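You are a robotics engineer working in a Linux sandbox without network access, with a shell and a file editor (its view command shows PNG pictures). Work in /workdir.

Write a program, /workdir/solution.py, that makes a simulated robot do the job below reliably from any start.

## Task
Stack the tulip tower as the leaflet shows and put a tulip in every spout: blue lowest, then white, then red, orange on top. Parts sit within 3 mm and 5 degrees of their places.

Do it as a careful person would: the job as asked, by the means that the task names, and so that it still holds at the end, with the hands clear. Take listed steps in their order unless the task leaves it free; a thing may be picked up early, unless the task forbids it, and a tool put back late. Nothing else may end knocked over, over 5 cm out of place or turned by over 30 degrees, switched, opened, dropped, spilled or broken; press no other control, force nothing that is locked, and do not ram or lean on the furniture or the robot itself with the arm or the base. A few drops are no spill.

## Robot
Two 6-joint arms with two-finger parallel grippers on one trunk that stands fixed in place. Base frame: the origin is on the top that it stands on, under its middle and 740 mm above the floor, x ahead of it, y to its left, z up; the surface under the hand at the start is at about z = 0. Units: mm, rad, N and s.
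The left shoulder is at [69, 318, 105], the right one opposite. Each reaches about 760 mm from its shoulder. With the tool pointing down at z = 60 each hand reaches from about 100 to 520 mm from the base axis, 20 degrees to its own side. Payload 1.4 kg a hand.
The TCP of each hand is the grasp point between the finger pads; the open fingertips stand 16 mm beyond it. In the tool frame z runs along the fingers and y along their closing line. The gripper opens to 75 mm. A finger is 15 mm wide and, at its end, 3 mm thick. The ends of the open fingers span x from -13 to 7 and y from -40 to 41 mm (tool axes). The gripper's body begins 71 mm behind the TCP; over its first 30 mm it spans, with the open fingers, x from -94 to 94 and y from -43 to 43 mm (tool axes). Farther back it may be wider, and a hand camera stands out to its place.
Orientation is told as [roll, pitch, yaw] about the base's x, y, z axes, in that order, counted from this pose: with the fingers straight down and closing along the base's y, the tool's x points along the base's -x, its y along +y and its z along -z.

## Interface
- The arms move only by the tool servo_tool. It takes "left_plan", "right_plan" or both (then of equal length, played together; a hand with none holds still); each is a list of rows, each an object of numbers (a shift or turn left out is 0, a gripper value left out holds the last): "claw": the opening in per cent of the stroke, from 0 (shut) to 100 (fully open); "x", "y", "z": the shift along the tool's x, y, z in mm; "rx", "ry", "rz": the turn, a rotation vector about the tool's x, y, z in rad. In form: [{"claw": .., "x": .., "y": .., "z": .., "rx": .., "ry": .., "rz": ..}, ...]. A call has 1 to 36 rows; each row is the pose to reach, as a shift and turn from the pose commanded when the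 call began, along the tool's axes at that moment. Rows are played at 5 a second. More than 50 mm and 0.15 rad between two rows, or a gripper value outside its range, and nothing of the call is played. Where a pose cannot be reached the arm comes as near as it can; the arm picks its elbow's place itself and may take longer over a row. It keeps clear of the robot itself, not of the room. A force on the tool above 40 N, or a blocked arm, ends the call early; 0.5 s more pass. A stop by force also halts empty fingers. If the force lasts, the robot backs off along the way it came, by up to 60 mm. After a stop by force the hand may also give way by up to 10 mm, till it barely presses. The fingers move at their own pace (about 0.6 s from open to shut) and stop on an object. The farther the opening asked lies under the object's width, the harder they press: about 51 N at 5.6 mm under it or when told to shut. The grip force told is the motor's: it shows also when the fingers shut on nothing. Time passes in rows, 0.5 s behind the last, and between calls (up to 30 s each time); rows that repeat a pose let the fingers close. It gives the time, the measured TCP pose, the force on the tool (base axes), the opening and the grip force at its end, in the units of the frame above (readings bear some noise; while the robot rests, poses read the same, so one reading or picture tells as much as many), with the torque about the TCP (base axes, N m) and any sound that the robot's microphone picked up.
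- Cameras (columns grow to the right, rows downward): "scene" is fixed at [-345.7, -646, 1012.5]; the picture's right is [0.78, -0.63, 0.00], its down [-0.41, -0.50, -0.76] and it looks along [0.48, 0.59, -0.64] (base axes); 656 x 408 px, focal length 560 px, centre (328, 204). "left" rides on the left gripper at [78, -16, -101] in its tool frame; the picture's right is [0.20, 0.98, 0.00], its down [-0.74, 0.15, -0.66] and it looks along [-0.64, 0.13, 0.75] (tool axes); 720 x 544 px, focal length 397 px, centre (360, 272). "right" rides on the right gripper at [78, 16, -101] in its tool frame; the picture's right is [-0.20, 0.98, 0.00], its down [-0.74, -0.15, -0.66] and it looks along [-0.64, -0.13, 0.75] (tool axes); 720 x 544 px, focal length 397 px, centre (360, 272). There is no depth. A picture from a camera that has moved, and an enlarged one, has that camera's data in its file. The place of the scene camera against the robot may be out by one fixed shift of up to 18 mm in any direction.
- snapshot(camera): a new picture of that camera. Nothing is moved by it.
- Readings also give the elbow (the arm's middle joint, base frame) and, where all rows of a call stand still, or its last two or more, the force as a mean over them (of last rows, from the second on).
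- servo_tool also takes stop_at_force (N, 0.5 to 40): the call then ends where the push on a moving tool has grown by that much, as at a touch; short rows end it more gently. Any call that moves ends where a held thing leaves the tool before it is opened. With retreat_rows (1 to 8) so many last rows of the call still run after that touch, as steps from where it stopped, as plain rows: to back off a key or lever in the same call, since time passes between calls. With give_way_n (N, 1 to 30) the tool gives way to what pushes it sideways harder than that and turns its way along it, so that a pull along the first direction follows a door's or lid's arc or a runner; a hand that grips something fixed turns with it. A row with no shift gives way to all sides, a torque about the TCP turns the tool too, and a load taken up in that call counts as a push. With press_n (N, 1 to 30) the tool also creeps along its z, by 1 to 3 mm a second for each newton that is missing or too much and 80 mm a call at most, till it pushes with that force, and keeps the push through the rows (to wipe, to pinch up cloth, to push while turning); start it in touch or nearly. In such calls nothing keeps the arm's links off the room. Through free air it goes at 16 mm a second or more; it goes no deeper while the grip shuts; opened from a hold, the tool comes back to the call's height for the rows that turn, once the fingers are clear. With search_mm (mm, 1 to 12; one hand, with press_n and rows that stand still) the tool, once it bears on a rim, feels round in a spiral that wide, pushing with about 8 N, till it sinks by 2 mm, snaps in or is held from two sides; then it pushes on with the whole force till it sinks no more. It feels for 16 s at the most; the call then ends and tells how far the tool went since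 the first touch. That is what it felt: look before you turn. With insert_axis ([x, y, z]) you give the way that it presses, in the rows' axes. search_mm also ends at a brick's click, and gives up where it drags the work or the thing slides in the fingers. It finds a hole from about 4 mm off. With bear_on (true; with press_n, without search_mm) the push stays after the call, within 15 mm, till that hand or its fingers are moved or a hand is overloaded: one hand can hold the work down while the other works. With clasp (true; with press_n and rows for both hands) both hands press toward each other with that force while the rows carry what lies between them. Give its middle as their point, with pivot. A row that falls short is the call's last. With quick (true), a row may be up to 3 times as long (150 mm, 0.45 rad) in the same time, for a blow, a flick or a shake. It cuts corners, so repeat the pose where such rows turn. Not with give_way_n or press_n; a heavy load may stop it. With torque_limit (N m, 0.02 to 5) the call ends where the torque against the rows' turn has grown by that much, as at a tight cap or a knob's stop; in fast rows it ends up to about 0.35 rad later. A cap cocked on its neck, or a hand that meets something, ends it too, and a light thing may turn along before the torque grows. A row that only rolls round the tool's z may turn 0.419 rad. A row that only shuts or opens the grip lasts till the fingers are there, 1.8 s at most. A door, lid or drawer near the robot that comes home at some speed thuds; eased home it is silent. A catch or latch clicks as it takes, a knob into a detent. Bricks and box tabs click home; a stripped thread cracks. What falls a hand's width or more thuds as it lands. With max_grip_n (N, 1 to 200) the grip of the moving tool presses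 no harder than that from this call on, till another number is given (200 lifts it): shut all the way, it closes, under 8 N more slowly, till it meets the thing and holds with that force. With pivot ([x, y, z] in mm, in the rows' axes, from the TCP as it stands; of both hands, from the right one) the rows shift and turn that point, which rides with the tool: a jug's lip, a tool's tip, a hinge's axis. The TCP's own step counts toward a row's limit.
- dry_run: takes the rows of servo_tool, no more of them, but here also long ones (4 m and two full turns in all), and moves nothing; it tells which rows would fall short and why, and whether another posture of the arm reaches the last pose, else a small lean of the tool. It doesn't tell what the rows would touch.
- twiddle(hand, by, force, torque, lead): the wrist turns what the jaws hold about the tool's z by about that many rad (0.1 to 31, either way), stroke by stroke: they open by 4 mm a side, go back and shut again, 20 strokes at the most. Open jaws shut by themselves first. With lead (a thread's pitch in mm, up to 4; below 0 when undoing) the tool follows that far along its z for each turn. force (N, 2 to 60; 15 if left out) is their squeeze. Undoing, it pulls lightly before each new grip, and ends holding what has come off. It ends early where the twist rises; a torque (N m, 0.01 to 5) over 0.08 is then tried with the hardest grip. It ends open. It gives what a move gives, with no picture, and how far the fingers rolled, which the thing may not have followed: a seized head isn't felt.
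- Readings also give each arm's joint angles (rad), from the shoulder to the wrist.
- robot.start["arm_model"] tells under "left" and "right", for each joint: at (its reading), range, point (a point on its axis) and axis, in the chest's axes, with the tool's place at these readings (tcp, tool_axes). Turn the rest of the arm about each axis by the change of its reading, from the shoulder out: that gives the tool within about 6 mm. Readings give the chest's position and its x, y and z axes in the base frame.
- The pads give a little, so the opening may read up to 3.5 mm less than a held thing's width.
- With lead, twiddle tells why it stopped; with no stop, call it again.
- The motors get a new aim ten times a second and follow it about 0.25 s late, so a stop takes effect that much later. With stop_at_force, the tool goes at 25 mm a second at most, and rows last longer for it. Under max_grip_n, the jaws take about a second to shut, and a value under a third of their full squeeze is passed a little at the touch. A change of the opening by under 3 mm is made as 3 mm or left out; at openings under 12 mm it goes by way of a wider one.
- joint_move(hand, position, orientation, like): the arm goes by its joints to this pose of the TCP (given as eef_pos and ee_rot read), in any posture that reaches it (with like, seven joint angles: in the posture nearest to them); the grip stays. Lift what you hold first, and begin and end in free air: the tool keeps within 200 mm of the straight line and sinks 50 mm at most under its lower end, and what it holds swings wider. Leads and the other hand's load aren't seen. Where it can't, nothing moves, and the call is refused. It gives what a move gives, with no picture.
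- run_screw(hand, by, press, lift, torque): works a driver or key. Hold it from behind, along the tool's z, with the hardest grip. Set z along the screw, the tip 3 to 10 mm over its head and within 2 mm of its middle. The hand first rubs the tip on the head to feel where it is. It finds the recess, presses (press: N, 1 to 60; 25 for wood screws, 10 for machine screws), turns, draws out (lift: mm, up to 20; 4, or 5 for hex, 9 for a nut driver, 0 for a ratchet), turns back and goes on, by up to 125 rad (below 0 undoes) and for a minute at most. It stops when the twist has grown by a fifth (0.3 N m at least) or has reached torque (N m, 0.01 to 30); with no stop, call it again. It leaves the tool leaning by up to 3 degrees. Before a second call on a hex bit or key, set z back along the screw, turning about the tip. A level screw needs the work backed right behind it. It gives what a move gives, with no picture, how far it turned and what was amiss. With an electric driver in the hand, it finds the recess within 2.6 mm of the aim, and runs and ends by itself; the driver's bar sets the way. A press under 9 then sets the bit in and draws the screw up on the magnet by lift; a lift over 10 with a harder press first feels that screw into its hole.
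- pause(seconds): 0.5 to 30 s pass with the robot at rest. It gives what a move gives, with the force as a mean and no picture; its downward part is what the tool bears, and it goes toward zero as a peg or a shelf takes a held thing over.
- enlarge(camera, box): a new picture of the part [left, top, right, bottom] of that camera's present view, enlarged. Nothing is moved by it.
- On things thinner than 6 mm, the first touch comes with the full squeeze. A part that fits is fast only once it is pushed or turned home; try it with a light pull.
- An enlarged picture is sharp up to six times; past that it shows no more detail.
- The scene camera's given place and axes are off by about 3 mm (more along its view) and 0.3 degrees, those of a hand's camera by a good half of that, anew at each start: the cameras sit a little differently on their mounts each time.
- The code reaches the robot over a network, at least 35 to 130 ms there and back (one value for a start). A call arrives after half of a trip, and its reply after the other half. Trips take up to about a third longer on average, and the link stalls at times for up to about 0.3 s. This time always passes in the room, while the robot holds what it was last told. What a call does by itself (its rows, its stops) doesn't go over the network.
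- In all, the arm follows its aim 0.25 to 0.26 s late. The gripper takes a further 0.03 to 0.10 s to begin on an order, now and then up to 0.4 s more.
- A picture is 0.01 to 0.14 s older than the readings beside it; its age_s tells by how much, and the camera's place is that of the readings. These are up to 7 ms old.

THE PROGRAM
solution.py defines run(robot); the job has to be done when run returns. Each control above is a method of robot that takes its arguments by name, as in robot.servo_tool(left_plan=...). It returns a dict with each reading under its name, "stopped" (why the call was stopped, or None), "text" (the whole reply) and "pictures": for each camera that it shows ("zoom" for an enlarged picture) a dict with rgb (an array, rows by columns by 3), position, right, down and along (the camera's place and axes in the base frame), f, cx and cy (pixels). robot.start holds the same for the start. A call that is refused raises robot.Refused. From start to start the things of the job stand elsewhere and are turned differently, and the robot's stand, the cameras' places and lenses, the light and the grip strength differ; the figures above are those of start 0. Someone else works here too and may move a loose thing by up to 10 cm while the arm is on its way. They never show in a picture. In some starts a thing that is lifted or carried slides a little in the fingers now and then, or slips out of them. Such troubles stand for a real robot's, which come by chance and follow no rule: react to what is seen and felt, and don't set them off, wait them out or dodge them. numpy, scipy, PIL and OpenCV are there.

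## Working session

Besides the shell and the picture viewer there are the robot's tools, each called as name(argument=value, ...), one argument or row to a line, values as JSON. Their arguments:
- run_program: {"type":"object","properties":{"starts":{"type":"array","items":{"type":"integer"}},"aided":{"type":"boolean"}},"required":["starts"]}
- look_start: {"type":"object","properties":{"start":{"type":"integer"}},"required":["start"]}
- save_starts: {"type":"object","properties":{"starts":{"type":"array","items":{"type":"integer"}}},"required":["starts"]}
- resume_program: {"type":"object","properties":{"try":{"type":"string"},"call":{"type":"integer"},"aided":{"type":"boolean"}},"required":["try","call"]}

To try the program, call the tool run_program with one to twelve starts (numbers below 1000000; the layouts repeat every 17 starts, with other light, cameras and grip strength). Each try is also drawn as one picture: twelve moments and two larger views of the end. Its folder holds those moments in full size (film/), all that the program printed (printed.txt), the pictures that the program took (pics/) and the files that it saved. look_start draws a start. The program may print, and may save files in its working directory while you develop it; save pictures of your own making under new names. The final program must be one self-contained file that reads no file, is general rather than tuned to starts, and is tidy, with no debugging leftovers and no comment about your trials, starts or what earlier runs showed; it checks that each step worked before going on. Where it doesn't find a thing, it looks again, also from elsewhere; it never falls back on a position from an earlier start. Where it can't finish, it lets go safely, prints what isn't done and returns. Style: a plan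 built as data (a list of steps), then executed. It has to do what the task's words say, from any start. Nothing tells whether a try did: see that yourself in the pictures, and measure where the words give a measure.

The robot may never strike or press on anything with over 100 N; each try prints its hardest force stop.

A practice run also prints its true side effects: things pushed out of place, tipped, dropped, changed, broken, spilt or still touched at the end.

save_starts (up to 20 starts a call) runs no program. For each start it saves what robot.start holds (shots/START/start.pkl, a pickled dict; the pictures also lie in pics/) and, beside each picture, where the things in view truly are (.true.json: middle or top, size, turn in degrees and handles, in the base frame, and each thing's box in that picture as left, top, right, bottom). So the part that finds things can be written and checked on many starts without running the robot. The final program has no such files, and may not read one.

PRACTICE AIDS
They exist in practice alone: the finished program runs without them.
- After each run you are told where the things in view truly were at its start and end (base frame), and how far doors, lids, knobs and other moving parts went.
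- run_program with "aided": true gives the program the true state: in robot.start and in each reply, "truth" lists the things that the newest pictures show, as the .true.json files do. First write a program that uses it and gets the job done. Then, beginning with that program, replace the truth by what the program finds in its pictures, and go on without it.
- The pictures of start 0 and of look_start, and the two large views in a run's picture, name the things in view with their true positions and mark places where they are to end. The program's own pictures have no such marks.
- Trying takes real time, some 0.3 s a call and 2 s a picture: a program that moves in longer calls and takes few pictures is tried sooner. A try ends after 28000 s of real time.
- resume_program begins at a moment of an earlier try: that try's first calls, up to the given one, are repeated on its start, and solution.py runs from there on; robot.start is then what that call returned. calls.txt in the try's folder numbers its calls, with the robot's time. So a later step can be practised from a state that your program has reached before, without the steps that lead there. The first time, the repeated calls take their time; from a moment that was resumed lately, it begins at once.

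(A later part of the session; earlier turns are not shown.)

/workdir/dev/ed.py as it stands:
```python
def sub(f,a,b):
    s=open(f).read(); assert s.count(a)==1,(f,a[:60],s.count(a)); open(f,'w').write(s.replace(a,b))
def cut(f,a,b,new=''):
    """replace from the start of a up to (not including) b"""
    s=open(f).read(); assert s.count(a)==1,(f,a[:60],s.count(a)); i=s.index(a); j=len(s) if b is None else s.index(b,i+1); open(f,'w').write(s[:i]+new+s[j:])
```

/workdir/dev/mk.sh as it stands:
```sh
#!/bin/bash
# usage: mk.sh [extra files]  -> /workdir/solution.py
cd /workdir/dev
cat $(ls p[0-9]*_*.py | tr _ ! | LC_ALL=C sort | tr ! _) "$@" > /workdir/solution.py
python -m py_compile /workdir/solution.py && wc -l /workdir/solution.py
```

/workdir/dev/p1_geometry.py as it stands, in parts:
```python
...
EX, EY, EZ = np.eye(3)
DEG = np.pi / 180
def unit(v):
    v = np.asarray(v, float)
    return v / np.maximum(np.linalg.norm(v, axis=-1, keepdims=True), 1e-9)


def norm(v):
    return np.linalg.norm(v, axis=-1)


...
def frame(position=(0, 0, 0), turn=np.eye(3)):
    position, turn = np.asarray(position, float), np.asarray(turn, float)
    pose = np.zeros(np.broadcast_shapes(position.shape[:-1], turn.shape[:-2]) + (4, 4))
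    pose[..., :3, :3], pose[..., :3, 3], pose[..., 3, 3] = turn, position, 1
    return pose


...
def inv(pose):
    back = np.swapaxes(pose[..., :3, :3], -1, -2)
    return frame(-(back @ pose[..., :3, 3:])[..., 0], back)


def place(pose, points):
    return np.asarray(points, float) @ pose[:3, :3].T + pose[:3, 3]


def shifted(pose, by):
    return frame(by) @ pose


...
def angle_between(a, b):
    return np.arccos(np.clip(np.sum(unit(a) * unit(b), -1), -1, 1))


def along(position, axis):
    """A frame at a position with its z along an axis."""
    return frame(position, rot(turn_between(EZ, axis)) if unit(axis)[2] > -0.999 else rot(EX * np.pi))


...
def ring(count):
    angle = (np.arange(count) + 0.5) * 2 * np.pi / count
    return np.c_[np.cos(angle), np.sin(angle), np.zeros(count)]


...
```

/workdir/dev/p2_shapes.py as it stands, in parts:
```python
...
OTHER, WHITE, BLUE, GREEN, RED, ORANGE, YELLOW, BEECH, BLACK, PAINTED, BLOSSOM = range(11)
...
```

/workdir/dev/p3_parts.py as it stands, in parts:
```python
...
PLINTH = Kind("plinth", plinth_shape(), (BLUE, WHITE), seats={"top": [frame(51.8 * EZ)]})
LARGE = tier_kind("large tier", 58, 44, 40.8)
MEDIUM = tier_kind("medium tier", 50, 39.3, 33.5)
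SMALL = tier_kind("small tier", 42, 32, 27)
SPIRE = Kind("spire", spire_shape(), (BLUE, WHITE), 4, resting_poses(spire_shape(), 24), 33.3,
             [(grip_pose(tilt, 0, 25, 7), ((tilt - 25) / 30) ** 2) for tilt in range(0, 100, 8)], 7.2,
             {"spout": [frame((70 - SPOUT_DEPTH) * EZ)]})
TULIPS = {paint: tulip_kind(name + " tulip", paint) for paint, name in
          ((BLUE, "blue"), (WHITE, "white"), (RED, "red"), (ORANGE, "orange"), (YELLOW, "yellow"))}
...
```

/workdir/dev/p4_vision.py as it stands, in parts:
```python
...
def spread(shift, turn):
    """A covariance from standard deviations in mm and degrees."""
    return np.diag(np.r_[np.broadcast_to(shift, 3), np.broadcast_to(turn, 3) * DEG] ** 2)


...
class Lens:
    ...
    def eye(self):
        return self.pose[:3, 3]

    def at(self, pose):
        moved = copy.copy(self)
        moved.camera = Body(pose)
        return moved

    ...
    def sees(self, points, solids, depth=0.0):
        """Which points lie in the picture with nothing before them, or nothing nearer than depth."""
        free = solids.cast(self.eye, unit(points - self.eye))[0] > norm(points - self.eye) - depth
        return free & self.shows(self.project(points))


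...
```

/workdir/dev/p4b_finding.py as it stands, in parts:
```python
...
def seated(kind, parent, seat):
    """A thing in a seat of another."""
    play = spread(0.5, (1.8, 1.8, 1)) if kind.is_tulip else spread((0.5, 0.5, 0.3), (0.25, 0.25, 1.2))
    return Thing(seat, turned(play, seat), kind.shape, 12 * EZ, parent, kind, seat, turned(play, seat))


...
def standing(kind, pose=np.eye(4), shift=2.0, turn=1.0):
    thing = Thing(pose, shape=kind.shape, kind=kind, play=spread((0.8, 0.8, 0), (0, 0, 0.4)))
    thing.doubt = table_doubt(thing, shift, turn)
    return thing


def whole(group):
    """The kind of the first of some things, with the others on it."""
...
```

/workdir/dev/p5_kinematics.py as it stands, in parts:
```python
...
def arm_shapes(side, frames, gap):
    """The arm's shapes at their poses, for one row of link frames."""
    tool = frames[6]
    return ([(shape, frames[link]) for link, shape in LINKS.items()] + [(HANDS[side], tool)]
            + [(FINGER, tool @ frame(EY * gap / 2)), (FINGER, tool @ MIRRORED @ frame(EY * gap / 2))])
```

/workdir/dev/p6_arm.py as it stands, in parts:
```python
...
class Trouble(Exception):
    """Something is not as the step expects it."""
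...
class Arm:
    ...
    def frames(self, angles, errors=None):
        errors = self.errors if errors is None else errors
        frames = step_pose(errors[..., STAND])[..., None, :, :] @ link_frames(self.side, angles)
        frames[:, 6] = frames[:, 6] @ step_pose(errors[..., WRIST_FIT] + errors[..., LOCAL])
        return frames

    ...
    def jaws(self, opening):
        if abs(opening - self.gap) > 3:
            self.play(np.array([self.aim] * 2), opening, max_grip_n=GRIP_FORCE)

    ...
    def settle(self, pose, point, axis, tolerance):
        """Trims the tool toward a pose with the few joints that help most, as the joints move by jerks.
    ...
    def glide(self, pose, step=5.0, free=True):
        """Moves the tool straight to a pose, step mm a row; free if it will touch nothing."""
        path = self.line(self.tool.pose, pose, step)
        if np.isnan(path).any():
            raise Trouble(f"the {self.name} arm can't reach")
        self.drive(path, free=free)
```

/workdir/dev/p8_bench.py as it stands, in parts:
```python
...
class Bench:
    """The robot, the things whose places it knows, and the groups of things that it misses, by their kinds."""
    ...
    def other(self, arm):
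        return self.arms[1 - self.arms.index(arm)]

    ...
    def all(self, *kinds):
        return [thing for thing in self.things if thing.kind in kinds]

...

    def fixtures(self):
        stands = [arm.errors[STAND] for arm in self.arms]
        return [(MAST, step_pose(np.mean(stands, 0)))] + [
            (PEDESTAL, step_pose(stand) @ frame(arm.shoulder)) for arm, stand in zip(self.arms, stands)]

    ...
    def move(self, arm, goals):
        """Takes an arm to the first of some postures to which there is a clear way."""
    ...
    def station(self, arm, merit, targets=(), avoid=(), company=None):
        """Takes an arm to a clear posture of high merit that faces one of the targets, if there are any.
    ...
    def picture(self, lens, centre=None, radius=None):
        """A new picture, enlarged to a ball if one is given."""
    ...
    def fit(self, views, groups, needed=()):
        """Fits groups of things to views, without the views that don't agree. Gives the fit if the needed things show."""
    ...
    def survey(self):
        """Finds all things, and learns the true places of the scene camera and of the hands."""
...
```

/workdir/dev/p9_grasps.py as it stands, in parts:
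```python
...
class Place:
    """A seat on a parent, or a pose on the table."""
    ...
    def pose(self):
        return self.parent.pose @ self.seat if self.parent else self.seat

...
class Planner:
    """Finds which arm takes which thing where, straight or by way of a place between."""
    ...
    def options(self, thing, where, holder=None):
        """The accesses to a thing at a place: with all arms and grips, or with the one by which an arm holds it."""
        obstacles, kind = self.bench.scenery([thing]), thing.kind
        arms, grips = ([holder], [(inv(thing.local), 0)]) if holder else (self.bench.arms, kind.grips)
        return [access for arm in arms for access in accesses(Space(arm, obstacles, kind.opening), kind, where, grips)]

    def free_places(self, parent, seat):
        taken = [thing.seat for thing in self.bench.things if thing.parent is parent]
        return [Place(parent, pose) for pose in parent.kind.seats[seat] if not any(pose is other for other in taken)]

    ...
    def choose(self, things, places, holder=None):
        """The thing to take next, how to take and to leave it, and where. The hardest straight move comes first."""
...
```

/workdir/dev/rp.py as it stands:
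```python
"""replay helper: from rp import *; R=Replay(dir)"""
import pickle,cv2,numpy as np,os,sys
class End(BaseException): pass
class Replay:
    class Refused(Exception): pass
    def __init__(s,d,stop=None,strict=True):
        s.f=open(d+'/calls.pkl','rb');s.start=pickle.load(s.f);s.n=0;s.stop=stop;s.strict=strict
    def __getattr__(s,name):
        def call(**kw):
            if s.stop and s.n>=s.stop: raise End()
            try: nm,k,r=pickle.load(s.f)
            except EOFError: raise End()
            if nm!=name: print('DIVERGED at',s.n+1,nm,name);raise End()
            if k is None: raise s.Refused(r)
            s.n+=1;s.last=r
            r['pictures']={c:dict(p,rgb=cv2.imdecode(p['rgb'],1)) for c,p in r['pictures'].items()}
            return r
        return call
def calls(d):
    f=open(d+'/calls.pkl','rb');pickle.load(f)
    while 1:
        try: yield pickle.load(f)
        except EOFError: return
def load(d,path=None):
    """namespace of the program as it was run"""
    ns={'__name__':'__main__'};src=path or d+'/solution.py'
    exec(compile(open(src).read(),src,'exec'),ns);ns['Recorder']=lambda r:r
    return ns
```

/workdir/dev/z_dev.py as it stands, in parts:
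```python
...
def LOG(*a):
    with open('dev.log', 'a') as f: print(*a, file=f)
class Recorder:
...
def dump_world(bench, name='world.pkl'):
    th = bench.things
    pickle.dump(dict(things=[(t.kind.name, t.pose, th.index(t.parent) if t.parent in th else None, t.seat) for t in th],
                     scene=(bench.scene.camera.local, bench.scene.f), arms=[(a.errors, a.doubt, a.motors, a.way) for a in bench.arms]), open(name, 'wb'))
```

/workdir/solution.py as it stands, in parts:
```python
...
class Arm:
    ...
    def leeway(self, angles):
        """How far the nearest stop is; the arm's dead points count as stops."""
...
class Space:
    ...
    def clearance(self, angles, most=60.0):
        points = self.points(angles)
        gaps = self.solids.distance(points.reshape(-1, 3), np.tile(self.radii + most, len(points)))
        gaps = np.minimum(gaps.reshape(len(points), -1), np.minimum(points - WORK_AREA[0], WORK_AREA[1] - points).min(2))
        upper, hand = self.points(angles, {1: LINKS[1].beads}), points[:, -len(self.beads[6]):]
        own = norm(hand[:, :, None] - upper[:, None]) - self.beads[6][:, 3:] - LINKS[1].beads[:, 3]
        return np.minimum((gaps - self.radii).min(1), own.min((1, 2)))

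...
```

View /tmp/a.png

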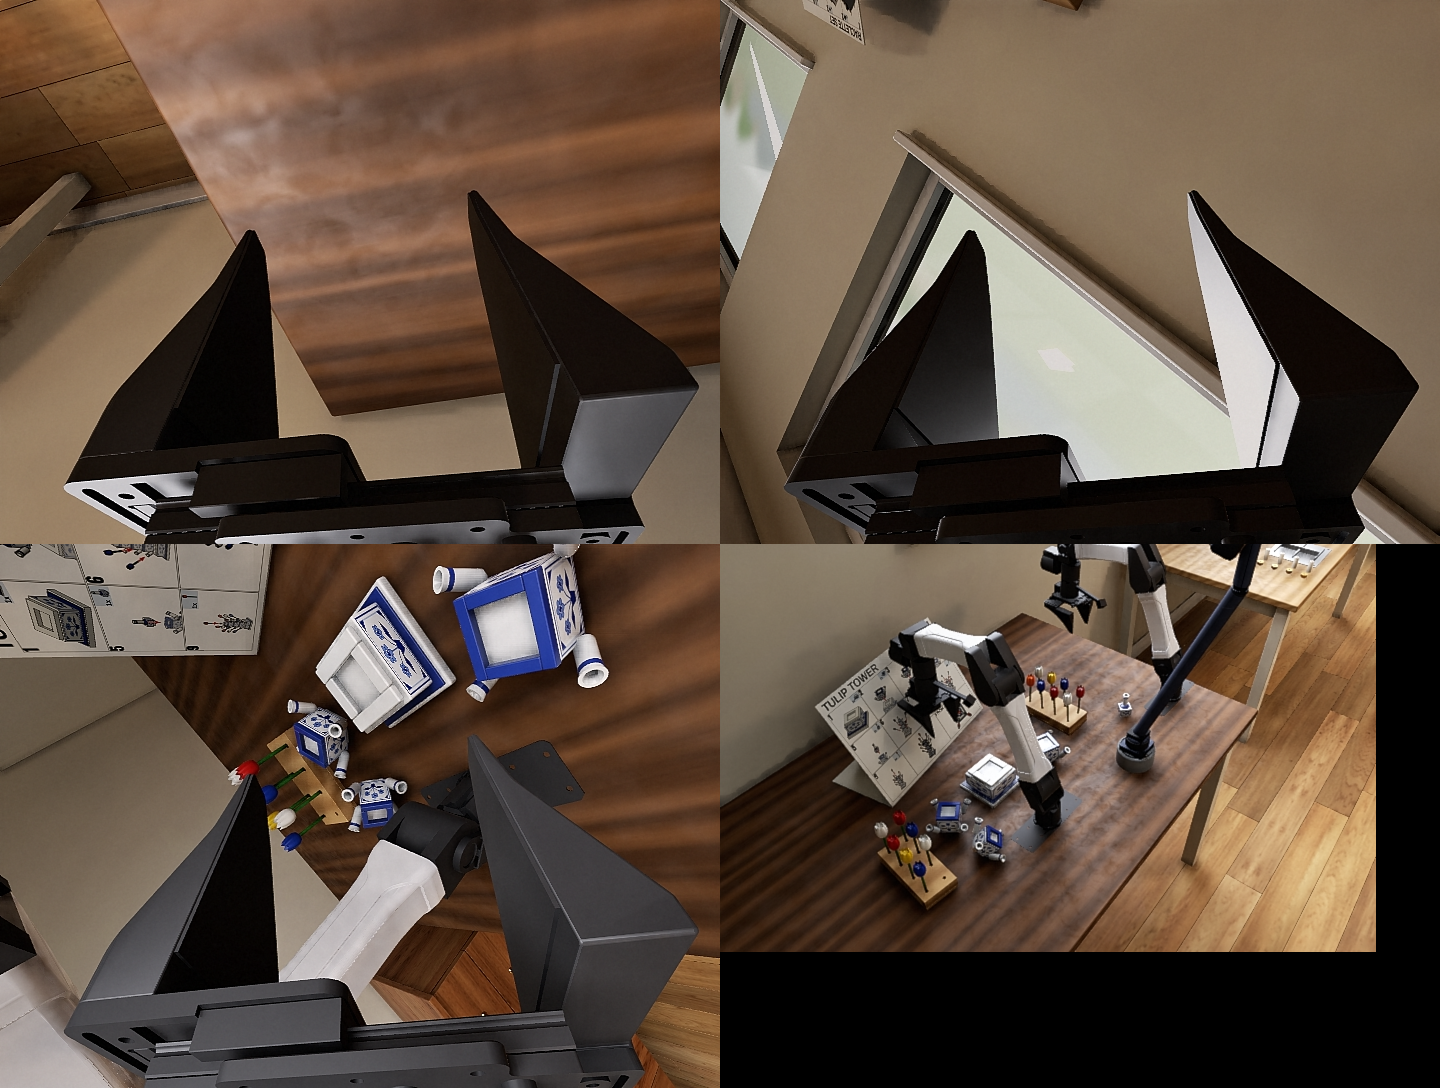

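```bash
cd /workdir/dev && export OMP_NUM_THREADS=1 OPENBLAS_NUM_THREADS=1 && cat > p9b_handling.py <<'E'


# ---------------------------------------------------------------- taking and setting down

ABOVE, OVERSHOOT = 6.0, 2.5


def misfit(thing, where):
    """How far a thing's foot is from a place across the way out and along it, and the angle between their axes."""
    gap = thing.pose[:3, 3] - where.pose[:3, 3]
    return norm(np.cross(gap, where.up)), gap @ where.up, angle_between(thing.pose[:3, 2], where.pose[:3, 2])


def tool_for(thing, where, turn, height):
    """The tool's pose that holds a thing at a height over a place."""
    return shifted(where.pose, where.up * height) @ turn @ inv(thing.local)


class Worker:
    """Takes things and sets them down, and checks each part of that by eye or by feel."""

    def __init__(self, bench):
        self.bench, self.planner = bench, Planner(bench)

    def look(self, arm, thing, watched=None):
        """Measures a thing and all about it with a hand's camera, and with the other two if they watch a point."""
        bench = self.bench
        views = [bench.picture(arm.lens)]
        if watched is not None:
            views += [bench.picture(lens, watched, 95) for lens in (bench.other(arm).lens, bench.scene)]
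        rest = [other for other in bench.things if other not in (thing, bench.leaflet)]
        groups = [rest, [thing]] if thing is arm.load else [rest + [thing]]
        return bench.fit(views, groups, [thing])

    def watch(self, thing, give, where, avoid):
        """Puts the idle arm out of the way of some postures, where it adds most to the view of a place."""
        bench, arm, kind = self.bench, give.arm, thing.kind
        links = arm.frames(give.postures[1])[0]
        company = arm_shapes(arm.side, links, kind.width) + [(thing.shape, links[6] @ inv(give.grip))]
        points = place(along(where.pose[:3, 3], where.up), [
            out * (0.7 * kind.width + 3) + EZ * (where.entry(kind) + z) for out in ring(8) for z in (-8, 8, 24, 40)])

        def merit(lens, solids):
            known = 0.05 * np.eye(3)
            for each in (lens, bench.scene, arm.lens.at(links[6] @ arm.camera.local)):
                sight = unit(points.mean(0) - each.eye)
                known += each.sees(points, solids).mean() * (np.eye(3) - np.outer(sight, sight))
            return -np.log(np.trace(np.linalg.inv(known))) / 2

        bench.station(bench.other(arm), merit, [points.mean(0)], np.r_[avoid, give.postures], company)

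    def take(self, thing, access):
        bench, arm, kind = self.bench, access.arm, thing.kind
        where = Place(thing.parent, thing.local)
        arm.jaws(kind.opening)
        bench.move(arm, access.postures[2:])
        for _ in range(2):
            if not self.look(arm, thing):
                arm.glide(arm.frames(access.postures[2])[0, 6], 10)
                bench.lose(thing)
                raise Trouble(f"the {kind.name} is not where it was")
            goal = thing.pose @ access.turn @ access.grip
            if norm(goal[:3, 3] - arm.tool.anchor) > 10:
                arm.glide(goal, 7)
        arm.settle(goal, goal[:3, 3], goal[:3, 2], 2.0)
        arm.jaws(0)
        if abs(arm.gap - kind.width) > 4:
            arm.jaws(kind.opening)
            arm.glide(goal @ frame(access.back * HOVER), 7)
            raise Trouble(f"the grip on the {kind.name} is amiss")
        bench.attach(thing, arm, access.turn)
        arm.glide(shifted(arm.tool.pose, where.up * (where.entry(kind) + CLEAR)), 5, free=False)

    def give(self, arm, where):
        bench, thing = self.bench, arm.load
        kind, entry = thing.kind, where.entry(thing.kind)
        watched = where.pose[:3, 3] + where.up * (entry + 25)
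        access, = self.planner.options(thing, where, arm)
        if access.cost == np.inf:
            raise Trouble(f"the {kind.name} can't be set down as it is held")
        bench.move(arm, access.postures[1:2])
        self.measure(arm, watched)
        arm.glide(tool_for(thing, where, access.turn, entry + ABOVE), 5)
        for _ in range(4):
            self.measure(arm, watched)
            across, _, lean = misfit(thing, where)
            if not where.parent or across < 1.0 and lean < 1.2 * DEG:
                break
            goal = tool_for(thing, where, access.turn, entry + ABOVE)
            arm.settle(goal, thing.pose[:3, 3], where.up, 0.8)
        for height in (entry - 6, -OVERSHOOT):
            arm.glide(tool_for(thing, where, access.turn, max(height, -OVERSHOOT)), 3, free=False)
            LOG('   stage', np.round(misfit(thing, where), 2))
        self.measure(arm, watched)
        LOG('   seated', np.round(misfit(thing, where), 2))
        arm.jaws(kind.opening)
        bench.detach(arm, where, access.turn)
        arm.glide(arm.tool.pose @ frame(access.back * HOVER), 7)
        thing.play, play = thing.play + spread(2, 3), thing.play
        self.look(arm, thing, watched)
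        thing.play = play
        LOG('   after', np.round(misfit(thing, where), 2))

    def measure(self, arm, watched):
        if not self.look(arm, arm.load, watched):
            raise Trouble(f"the {arm.load.kind.name} doesn't show in the hand")
E
cat > p9c_plan.py <<'E'


# ---------------------------------------------------------------- the plan

@dataclass
class Step:
    """Fill all seats of one sort on a base with things of a kind."""
    kind: Kind
    base: Kind
    seat: str


PLAN = [Step(LARGE, PLINTH, "top"),
        Step(MEDIUM, LARGE, "top"),
        Step(SMALL, MEDIUM, "top"),
        Step(SPIRE, SMALL, "top"),
        Step(TULIPS[BLUE], LARGE, "spout"),
        Step(TULIPS[WHITE], MEDIUM, "spout"),
        Step(TULIPS[RED], SMALL, "spout"),
        Step(TULIPS[ORANGE], SPIRE, "spout")]
E
python - <<'E'
from ed import *
sub('p8_bench.py','''    def fixtures(self):''','''    def attach(self, thing, arm, turn):
        """A thing goes over into a hand."""
        thing.local, thing.parent, thing.seat = inv(arm.tool.pose) @ thing.pose @ turn, arm.tool, None
        thing.pivot, arm.load = place(inv(thing.local), 3 * EZ), thing
        thing.doubt = thing.play = spread((1.5, 1, 1.5), (1.5, 2.5, 1.5) if thing.kind.is_tulip else (0.7, 2, 0.7))

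    def detach(self, arm, where, turn):
        """What a hand holds goes over to a place."""
        thing, arm.load = arm.load, None
        there = seated(thing.kind, where.parent, where.seat) if where.parent else standing(thing.kind, where.seat)
        vars(thing).update(vars(there))

    def lose(self, thing):
        """Sets a thing down as missing, with all that sits on it."""
        group = self.group(thing)
        self.things = [other for other in self.things if other not in group]
        vars(thing).update(vars(standing(thing.kind)))
        self.missing[whole(group)] = group

    def fixtures(self):''')
E
cat > x5.py <<'E'


def run(robot):
    bench = Bench(Recorder(robot))
    t = time.process_time(); t0 = time.time()
    try:
        bench.survey()
    finally:
        dump_world(bench)
    worker = Worker(bench); planner = worker.planner
    for step in PLAN[:5]:
        base = bench.all(step.base)[0]
        while places := planner.free_places(base, step.seat):
            thing, take, give, where = planner.choose([x for x in bench.all(step.kind) if x.parent is not base], places)
            LOG('ITEM', thing.kind.name, take.arm.name, round(np.degrees(np.arctan2(take.grip[0,2],-take.grip[2,2]))), 'call', bench.robot.n, '%.0f %.0f' % (time.process_time() - t, time.time() - t0))
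            worker.watch(thing, give, where, take.postures)
            worker.take(thing, take)
            LOG('   gap', take.arm.gap)
            worker.give(take.arm, where)
E
./mk.sh z_dev.py x5.py
```

```text
1857 /workdir/solution.py
```

run_program(
  starts=[6,1],
)

```text
start 6: the program crashed; ended at 148 s after 95 calls; force stops 0; side effects: none; picture: runs/018_start6/film.png
truly, at the start (base frame, mm): large tower tier middle [172.0, 170.0, 29.0], turned -77.0 degrees; medium tower tier middle [445.0, 408.0, 29.0], turned -77.0 degrees; small tower tier middle [386.0, 622.0, 29.0], turned -52.0 degrees; tower spire middle [219.0, 18.0, 35.0], turned -69.0 degrees; blue wooden tulip middle [161.0, 449.0, 66.0], turned -76.0 degrees; blue wooden tulip middle [426.0, -148.0, 66.0], turned -88.0 degrees; blue wooden tulip middle [262.0, 426.0, 66.0], turned -76.0 degrees; blue wooden tulip middle [382.0, -196.0, 66.0], turned -88.0 degrees; white wooden tulip middle [217.0, 415.0, 66.0], turned -76.0 degrees; white wooden tulip middle [334.0, -152.0, 66.0], turned -88.0 degrees; white wooden tulip middle [295.0, 482.0, 66.0], turned -76.0 degrees; white wooden tulip middle [474.0, -192.0, 66.0], turned -88.0 degrees; red wooden tulip middle [251.0, 471.0, 66.0], turned -76.0 degrees; red wooden tulip middle [331.0, -198.0, 66.0], turned -88.0 degrees; red wooden tulip middle [306.0, 437.0, 66.0], turned -76.0 degrees; red wooden tulip middle [380.0, -150.0, 66.0], turned -88.0 degrees
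truly, at the end (base frame, mm): large tower tier middle [340.0, 150.0, 80.0], turned -90.0 degrees; medium tower tier middle [420.0, 329.0, 29.0], turned -79.0 degrees; small tower tier middle [386.0, 622.0, 29.0], turned -52.0 degrees; tower spire middle [219.0, 18.0, 35.0], turned -69.0 degrees; blue wooden tulip middle [161.0, 449.0, 66.0], turned -76.0 degrees; blue wooden tulip middle [426.0, -148.0, 66.0], turned -88.0 degrees; blue wooden tulip middle [262.0, 426.0, 66.0], turned -76.0 degrees; blue wooden tulip middle [382.0, -196.0, 66.0], turned -88.0 degrees; white wooden tulip middle [217.0, 415.0, 66.0], turned -76.0 degrees; white wooden tulip middle [295.0, 482.0, 66.0], turned -76.0 degrees; white wooden tulip middle [474.0, -192.0, 66.0], turned -88.0 degrees; red wooden tulip middle [251.0, 471.0, 66.0], turned -76.0 degrees; red wooden tulip middle [306.0, 437.0, 66.0], turned -76.0 degrees; red wooden tulip middle [380.0, -150.0, 66.0], turned -88.0 degrees; orange wooden tulip middle [467.0, -147.0, 66.0], turned -88.0 degrees; beech tulip holder middle [231.0, 443.0, 16.0], turned -76.0 degrees
Traceback (most recent call last):
  File "solution.py", line 1855, in run
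    worker.take(thing, take)
    ~~~~~~~~~~~^^^^^^^^^^^^^
  File "solution.py", line 1703, in take
    raise Trouble(f"the {kind.name} is not where it was")
<run_path>.Trouble: the medium tier is not where it was

start 1: the program crashed; ended at 68 s after 37 calls; force stops 0; side effects: none; picture: runs/018_start1/film.png
truly, at the start (base frame, mm): large tower tier middle [121.0, -124.0, 29.0], turned -125.0 degrees; medium tower tier middle [445.0, 128.0, 29.0], turned -6.0 degrees; small tower tier middle [199.0, 64.0, 29.0], turned -160.0 degrees; tower spire middle [474.0, -99.0, 35.0], turned 150.0 degrees; blue wooden tulip middle [325.0, 295.0, 66.0], turned -61.0 degrees; blue wooden tulip middle [264.0, -393.0, 66.0], turned -118.0 degrees; blue wooden tulip middle [428.0, 300.0, 66.0], turned -61.0 degrees; blue wooden tulip middle [202.0, -413.0, 66.0], turned -118.0 degrees; white wooden tulip middle [387.0, 278.0, 66.0], turned -61.0 degrees; white wooden tulip middle [182.0, -351.0, 66.0], turned -118.0 degrees; white wooden tulip middle [445.0, 363.0, 66.0], turned -61.0 degrees; white wooden tulip middle [283.0, -455.0, 66.0], turned -118.0 degrees; red wooden tulip middle [405.0, 340.0, 66.0], turned -61.0 degrees; red wooden tulip middle [157.0, -389.0, 66.0], turned -118.0 degrees; red wooden tulip middle [468.0, 323.0, 66.0], turned -61.0 degrees; red wooden tulip middle [223.0, -372.0, 66.0], turned -118.0 degrees
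truly, at the end (base frame, mm): large tower tier middle [121.0, -124.0, 29.0], turned -125.0 degrees; medium tower tier middle [445.0, 128.0, 29.0], turned -6.0 degrees; small tower tier middle [199.0, 64.0, 29.0], turned -160.0 degrees; tower spire middle [474.0, -99.0, 35.0], turned 150.0 degrees; blue wooden tulip middle [325.0, 295.0, 66.0], turned -61.0 degrees; blue wooden tulip middle [264.0, -393.0, 66.0], turned -118.0 degrees; blue wooden tulip middle [428.0, 300.0, 66.0], turned -61.0 degrees; blue wooden tulip middle [202.0, -413.0, 66.0], turned -118.0 degrees; white wooden tulip middle [387.0, 278.0, 66.0], turned -61.0 degrees; white wooden tulip middle [445.0, 363.0, 66.0], turned -61.0 degrees; white wooden tulip middle [283.0, -455.0, 66.0], turned -118.0 degrees; red wooden tulip middle [405.0, 340.0, 66.0], turned -61.0 degrees; red wooden tulip middle [468.0, 323.0, 66.0], turned -61.0 degrees; red wooden tulip middle [223.0, -372.0, 66.0], turned -118.0 degrees; orange wooden tulip middle [300.0, -412.0, 66.0], turned -118.0 degrees; tulip tower plinth middle [340.0, -50.0, 30.0], turned -90.0 degrees
Traceback (most recent call last):
  File "solution.py", line 1845, in run
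    bench.survey()
    ~~~~~~~~~~~~^^
  File "solution.py", line 1505, in survey
    if len(list(itertools.islice(filter(None, views), 3))) < 2:
           ~~~~^^^^^^^^^^^^^^^^^^^^^^^^^^^^^^^^^^^^^^^^^^
  File "solution.py", line 1504, in <genexpr>
    views = (self.inspect(arm, thing, shun) for thing in (china * 6)[:6])
             ~~~~~~~~~~~~^^^^^^^^^^^^^^^^^^
  File "solution.py", line 1401, in inspect
    self.station(arm, merit, [points.mean(0)])
    ~~~~~~~~~~~~^^^^^^^^^^^^^^^^^^^^^^^^^^^^^^
  File "solution.py", line 1356, in station
    self.move(arm, options[np.argsort(away / 6000 + 0.03 * (away > 1) - merits)[:4]])
    ~~~~~~~~~^^^^^^^^^^^^^^^^^^^^^^^^^^^^^^^^^^^^^^^^^^^^^^^^^^^^^^^^^^^^^^^^^^^^^^^^
  File "solution.py", line 1338, in move
    raise Trouble(f"no clear way for the {arm.name} arm")
<run_path>.Trouble: no clear way for the right arm
```

```bash
cd /workdir/runs; grep -v recognise 018_start6/dev.log | cut -c1-260 | tail -32; tail -4 018_start1/dev.log | cut -c1-200; cd ../dev; python - <<'E'
from rp import *
for i,(n,k,r) in enumerate(calls('/workdir/runs/018_start1')):
    if n=='dry_run': print(i+1,list(k),r['text'][:200])
E
```

```text
  fit 1 call 32 l:0.59/351 | holde:0.30/22 tulip:0.61/28 tulip:0.01/44 tulip:0.55/9 tulip:0.62/15 holde:0.37/23 tulip:0.72/36 tulip:0.65/18 large:0.68/60 spire:0.65/45 plint:0.54/48 | l [-3.8  6.9 -3.3] [ 1.2 -0.5 -0.4] 0.4s
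  fit 2 call 35 l:0.45/319 | holde:0.43/34 tulip:0.35/19 tulip:0.01/80 tulip:0.01/4 tulip:0.51/51 large:0.62/54 mediu:0.39/16 plint:0.74/59 | l [0.3 1.3 0.4] [ 0.2 -0.5 -0.3] 0.3s
  fit 3 call 38 r:0.60/182 | holde:0.26/18 large:0.61/41 spire:0.67/64 plint:0.50/57 | r [-13.   19.4  -3.8] [-0.4 -0.8  0.7] 0.3s
  fit 4 call 41 r:0.59/607 | holde:0.37/40 tulip:0.77/52 tulip:0.79/51 tulip:0.75/42 tulip:0.00/43 tulip:0.12/5 tulip:0.75/17 tulip:0.76/29 holde:0.21/23 tulip:0.40/40 tulip:0.50/43 tulip:0.64/39 tulip:0.24/2 tulip:0.57/34 large:0.61/44 mediu:0.46/9 spire:0.28
  fit 5 call 44 r:0.50/753 | holde:0.27/63 tulip:0.46/72 tulip:0.49/56 tulip:0.56/75 tulip:0.32/70 tulip:0.36/75 tulip:0.70/41 tulip:0.05/5 tulip:0.11/17 large:0.55/59 mediu:0.44/58 spire:0.69/46 plint:0.63/54 small:0.36/58 | r [-3.7 -3.  -0.3] [0.1 0.1 0.2] 0
  fit 6 call 45 l:0.46/318 | holde:0.45/34 large:0.63/54 mediu:0.37/16 plint:0.75/59 tulip:0.37/18 tulip:0.00/81 tulip:0.01/4 tulip:0.49/50 | l [-0.2 -0.1  0.1] [ 0.  -0.1 -0. ] 0.3s
  fit 7 call 46 l:0.26/218 s:0.63/750 | holde:0.47/126 tulip:0.68/85 tulip:0.70/84 tulip:0.59/101 tulip:0.01/184 tulip:0.79/84 tulip:0.70/84 tulip:0.71/87 tulip:0.64/132 | l [ 0.1 -0.1  0. ] [ 0.  0. -0.] | holde [ 0.1 -0.5 -0. ] [-0.  0.  0.] 0.4s
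  fit 7 call 46 l:0.22/201 s:0.63/750 | holde:0.48/127 tulip:0.68/85 tulip:0.70/84 tulip:0.59/101 tulip:0.01/180 tulip:0.80/84 tulip:0.70/84 tulip:0.71/87 tulip:0.60/119 | l [ 0.  -0.1  0. ] [ 0. -0. -0.] | holde [ 0.1 -0.5 -0. ] [-0.  0.  0.] 1.0s
  fit 7 call 46 l:0.00/0 s:0.63/750 | holde:0.47/81 tulip:0.68/85 tulip:0.70/84 tulip:0.62/84 tulip:0.01/82 tulip:0.80/84 tulip:0.70/84 tulip:0.73/84 tulip:0.70/82 | holde [ 0.5 -0.9  0. ] [-0.  0.  0.] 1.3s
  fit 8 call 46 s:0.63/750 | holde:0.47/81 tulip:0.68/85 tulip:0.70/84 tulip:0.62/84 tulip:0.01/82 tulip:0.80/84 tulip:0.70/84 tulip:0.73/84 tulip:0.70/82 | holde [ 0.5 -0.9  0. ] [-0.  0.  0.] 0.3s
  fit 9 call 49 r:0.22/487 | holde:0.20/91 tulip:0.22/65 tulip:0.30/55 tulip:0.16/59 tulip:0.05/60 tulip:0.18/73 tulip:0.30/84 | r [0.3 3.5 2.9] [ 0.2 -0.2 -0.1] 0.2s
  fit 9 call 49 r:0.22/488 | holde:0.20/92 tulip:0.22/65 tulip:0.30/55 tulip:0.16/59 tulip:0.05/60 tulip:0.18/73 tulip:0.30/84 | r [0.3 3.5 2.9] [ 0.2 -0.2 -0.1] 0.5s
  fit 9 REJECTED
  fit 10 call 52 r:0.59/468 | holde:0.26/34 mediu:0.31/12 spire:0.39/16 plint:0.54/33 tulip:0.46/21 tulip:0.68/50 tulip:0.71/50 tulip:0.46/50 tulip:0.38/50 tulip:0.63/50 tulip:0.73/50 tulip:0.45/50 | r [-0.8  2.7  2. ] [ 0.5 -0.3  0. ] 0.4s
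  fit 11 call 53 r:0.59/647 s:0.64/816 | holde:0.33/151 tulip:0.63/117 tulip:0.70/186 tulip:0.76/159 tulip:0.60/148 tulip:0.52/168 tulip:0.65/183 tulip:0.74/177 tulip:0.49/175 | r [0.5 0.3 0.4] [-0.1  0.1  0. ] | holde [-0.  -0.1 -0.1] [ 0.   0.  -0.1] 0.4s
ITEM large tier left 20 call 53 22 104
  fit 12 call 56 l:0.64/577 | holde:0.43/62 mediu:0.51/45 spire:0.38/36 plint:0.67/62 small:0.34/47 red t:0.78/32 blue :0.73/66 white:0.64/66 white:0.60/41 red t:0.71/37 yello:0.42/9 large:0.65/70 | l [-1.  -0.8  1.2] [ 0.3 -0.  -0. ] | large [-0.6  0.2 -0. ] 
  fit 13 call 58 l:0.60/485 | holde:0.44/64 mediu:0.47/27 plint:0.55/39 small:0.40/51 red t:0.06/13 blue :0.63/73 white:0.54/52 white:0.75/37 red t:0.65/48 large:0.65/78 | l [ 0.2 -1.3  0.5] [ 0.   0.1 -0.2] | large [ 0. -0. -0.] [-0.  -0.   0.1] 0.3s
   gap 58.7
  fit 14 call 65 l:0.63/550 r:0.60/222 s:0.52/431 | holde:0.40/27 mediu:0.62/224 plint:0.54/245 large:0.59/707 | l [-0.1  1.1 -0.1] [ 0.2  0.4 -0.2] | r [ 0.3 -0.8 -0.2] [ 0.1  0.1 -0. ] | large [ 0.3 -1.  -0.2] [ 0.1 -0.2  0.5] 1.0s
  fit 15 call 69 l:0.62/542 r:0.63/276 s:0.51/432 | holde:0.41/26 mediu:0.61/219 plint:0.53/248 large:0.60/757 | l [0.  0.1 0.3] [-0.   0.1 -0.1] | r [-0.  -0.3 -0.1] [ 0.  0. -0.] | large [ 0. -0. -0.] [ 0.1 -0.   0.1] 0.9s
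  fit 16 call 78 l:0.63/537 r:0.64/272 s:0.52/432 | holde:0.40/26 mediu:0.63/224 plint:0.52/236 large:0.61/755 | l [ 0.4  0.7 -0.5] [0.1 0.1 0.2] | r [-0.2 -0.1 -0.1] [ 0.  0. -0.] | large [-0.   0.   0.1] [-0.  0. -0.] 1.0s
   stage [0.7 1.3 0. ]
   stage [ 0.5 -0.5  0. ]
  fit 17 call 83 l:0.64/557 r:0.64/296 s:0.52/429 | holde:0.34/25 mediu:0.61/207 plint:0.57/271 large:0.61/778 | l [ 0.1 -0.1 -0. ] [-0.   0.1 -0. ] | r [-0.  -0.  -0.1] [ 0.  0. -0.] | large [-0.  0.  0.] [0. 0. 0.] 1.0s
   seated [ 0.3 -0.5  0. ]
  fit 18 call 88 l:0.71/406 r:0.61/140 s:0.55/253 | holde:0.40/26 mediu:0.68/204 plint:0.58/200 large:0.66/368 | l [-0.2  0.1  0.1] [0.  0.1 0. ] | r [ 0. -0. -0.] [ 0.  0. -0.] | large [ 0.3  0.5 -0.6] [0.1 0.  0.1] 0.7s
   after [ 0.6 -0.6  0. ]
ITEM medium tier left 30 call 88 30 171
  fit 19 call 94 l:0.02/315 | mediu:0.02/315 | l [-4.  -1.8 -3.2] [-0.1  0.4 -0. ] | mediu [ 0.7  0.4 -0. ] [-0.   0.   0.1] 0.1s
  fit 19 call 94 l:0.01/283 | mediu:0.01/283 | l [1.4 2.  1.1] [ 0.1 -0.2  0. ] | mediu [-0.2 -0.4  0. ] [-0.  0. -0.] 0.3s
  fit 19 REJECTED
  fit 1 call 27 l:0.52/321 | holde:0.27/27 tulip:0.00/14 tulip:0.51/13 holde:0.39/42 tulip:0.64/26 tulip:0.39/4 large:0.54/78 small:0.58/47 plint:0.47/69 | l [-11.2   5.2  -7.5] [ 1.4 -0.6  0.3] 0.3s
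  fit 2 call 30 l:0.52/267 | tulip:0.28/21 small:0.64/60 plint:0.58/51 spire:0.44/67 mediu:0.39/66 | l [ 0.8  1.1 -0.4] [0.2 0.1 0.4] 0.3s
  fit 3 call 33 r:0.56/497 | holde:0.38/39 tulip:0.68/109 tulip:0.73/93 plint:0.49/76 spire:0.33/92 mediu:0.47/87 | r [ 1.3 13.5 -2.5] [ 0.2 -2.   1.1] 0.3s
  fit 4 call 37 r:0.51/295 | holde:0.34/64 tulip:0.60/62 small:0.49/68 plint:0.48/32 mediu:0.48/67 | r [ 4.   1.  -2.5] [-1.3  0.1  0.2] 0.3s
18 ['left_plan'] every row is in reach
22 ['left_plan'] every row is in reach
25 ['left_plan'] every row is in reach
28 ['left_plan'] every row is in reach
31 ['right_plan'] every row is in reach
34 ['right_plan'] every row is in reach
```

View /workdir/runs/018_start6/film.png

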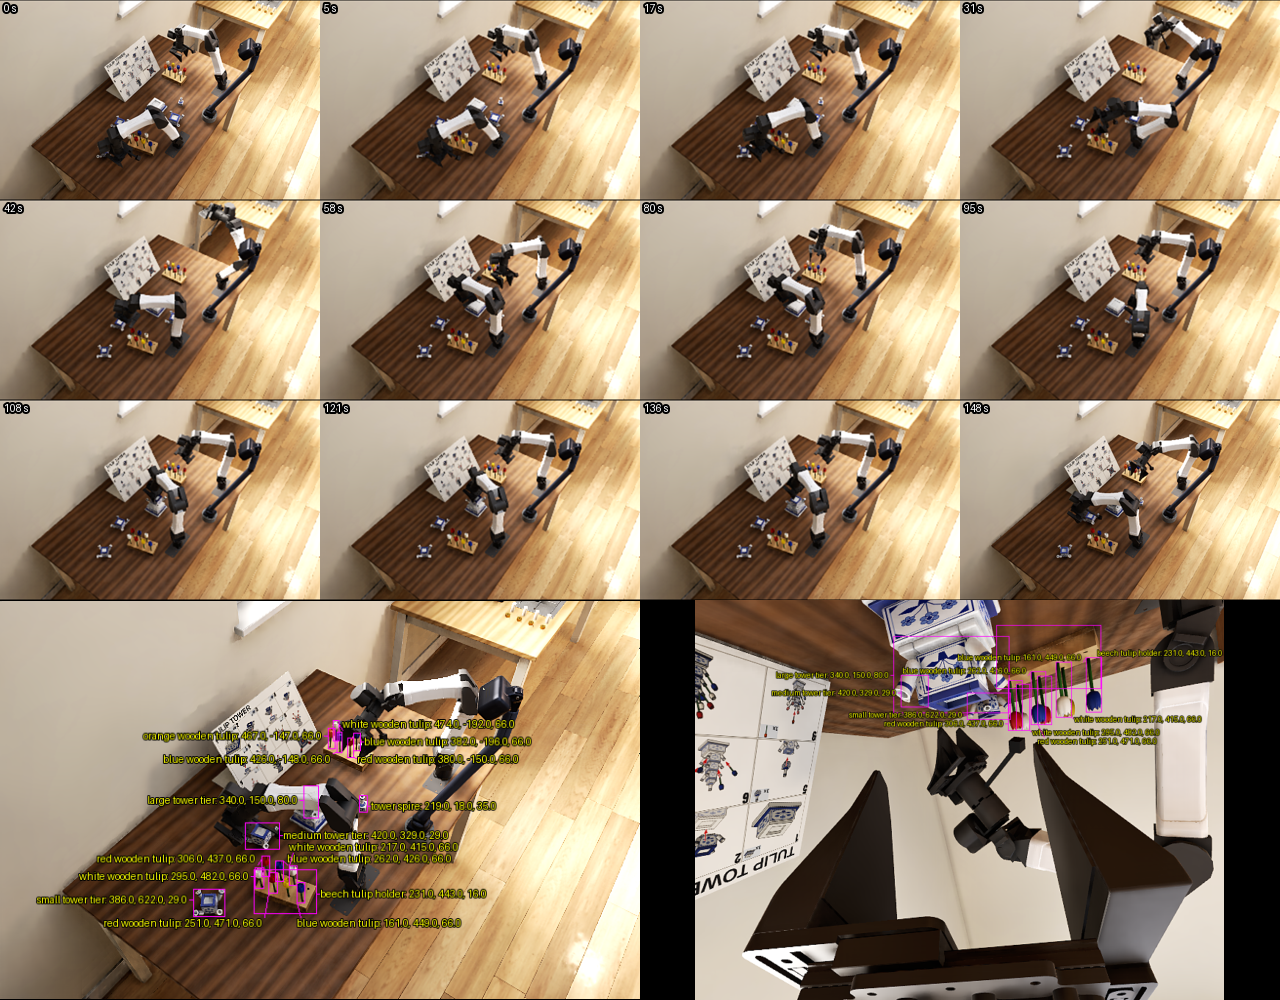

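```bash
cd /workdir/dev && export OMP_NUM_THREADS=1 OPENBLAS_NUM_THREADS=1 && ls -l --time-style=full-iso ../runs/018_start{6,1}/{solution.py,dev.log,calls.pkl,film.png} ../runs/018_start{6,1}/pics/001_scene.png | cut -c30-; mkdir -p /tmp/rp && cat > /tmp/d1.py <<'E'
import sys,os; sys.path.insert(0,'/workdir/dev'); os.chdir('/tmp/rp')
from rp import *
d='/workdir/runs/018_start1';ns=load(d);ns['DRAW']=False
try: ns['run'](Replay(d))
except ns['Trouble']:
    tb=sys.exc_info()[2]
    while tb.tb_next: tb=tb.tb_next
    L=tb.tb_frame.f_locals;sp,arm,goals=L['space'],L['arm'],L['goals']
    np.set_printoptions(precision=2,suppress=True)
    print(arm.angles,arm.spare,sp.clearance(arm.angles[None]),sp.height(arm.angles[None]),arm.leeway(arm.angles),arm.tool.anchor)
    o=L['self'].other(arm);print(o.tool.anchor,o.angles)
    for g in goals:
        r=np.linspace(arm.angles,g,12);print(g,sp.clearance(r).round(),sp.height(r).round(),arm.leeway(r))
E
python /tmp/d1.py
```

```text
7682 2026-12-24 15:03:46.468883042 +0000 ../runs/018_start1/calls.pkl
1985 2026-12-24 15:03:46.764883054 +0000 ../runs/018_start1/dev.log
8366 1970-01-01 00:00:00.000000000 +0000 ../runs/018_start1/film.png
9812 1970-01-01 00:00:00.000000000 +0000 ../runs/018_start1/pics/001_scene.png
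2244 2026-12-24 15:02:31.566944446 +0000 ../runs/018_start1/solution.py
3782 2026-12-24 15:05:35.884887657 +0000 ../runs/018_start6/calls.pkl
6919 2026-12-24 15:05:34.668765360 +0000 ../runs/018_start6/dev.log
0452 1970-01-01 00:00:00.000000000 +0000 ../runs/018_start6/film.png
7248 1970-01-01 00:00:00.000000000 +0000 ../runs/018_start6/pics/001_scene.png
2244 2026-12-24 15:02:31.378450761 +0000 ../runs/018_start6/solution.py
[ 1.47  0.16 -0.11  1.36 -0.31 -0.21] 3.092364378722513 [40.28] [151.63] 0.12798308390662008 [145.11   9.06 179.44]
[293.06  11.23 222.58] [-0.66  0.16 -0.2   1.26 -0.26 -1.39]
[ 0.2   0.15 -0.1   1.17  0.35 -1.38] [ 40.   7. -22. -49. -61. -36. -45. -31. -13.  14.  49.  60.] [152. 151. 150. 150. 150. 149. 149. 149. 149. 150. 151. 152.] [0.13 0.14 0.16 0.18 0.2  0.21 0.23 0.25 0.26 0.28 0.3  0.31]
[ 0.13  0.34 -0.33  1.31  0.47  0.35] [ 40.   0. -30. -51. -55. -41. -44. -36. -12.  19.  50.  60.] [152. 150. 149. 149. 151. 150. 148. 148. 148. 150. 153. 157.] [0.13 0.13 0.14 0.14 0.15 0.15 0.15 0.16 0.16 0.17 0.17 0.18]
[ 0.31  0.09 -0.16  1.26  0.18 -0.68] [ 40.   8. -19. -39. -58. -46. -41. -35. -24.  -1.  20.  52.] [152. 153. 156. 158. 160. 163. 166. 169. 172. 176. 180. 184.] [0.13 0.14 0.15 0.16 0.17 0.18 0.19 0.19 0.2  0.21 0.22 0.23]
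[ 0.22  0.17 -0.1   1.11  0.34  0.43] [ 40.   3. -25. -47. -65. -46. -43. -37. -20.   5.  36.  60.] [152. 149. 147. 147. 148. 149. 147. 145. 145. 145. 147. 150.] [0.13 0.15 0.17 0.2  0.22 0.24 0.26 0.29 0.31 0.33 0.36 0.38]
```

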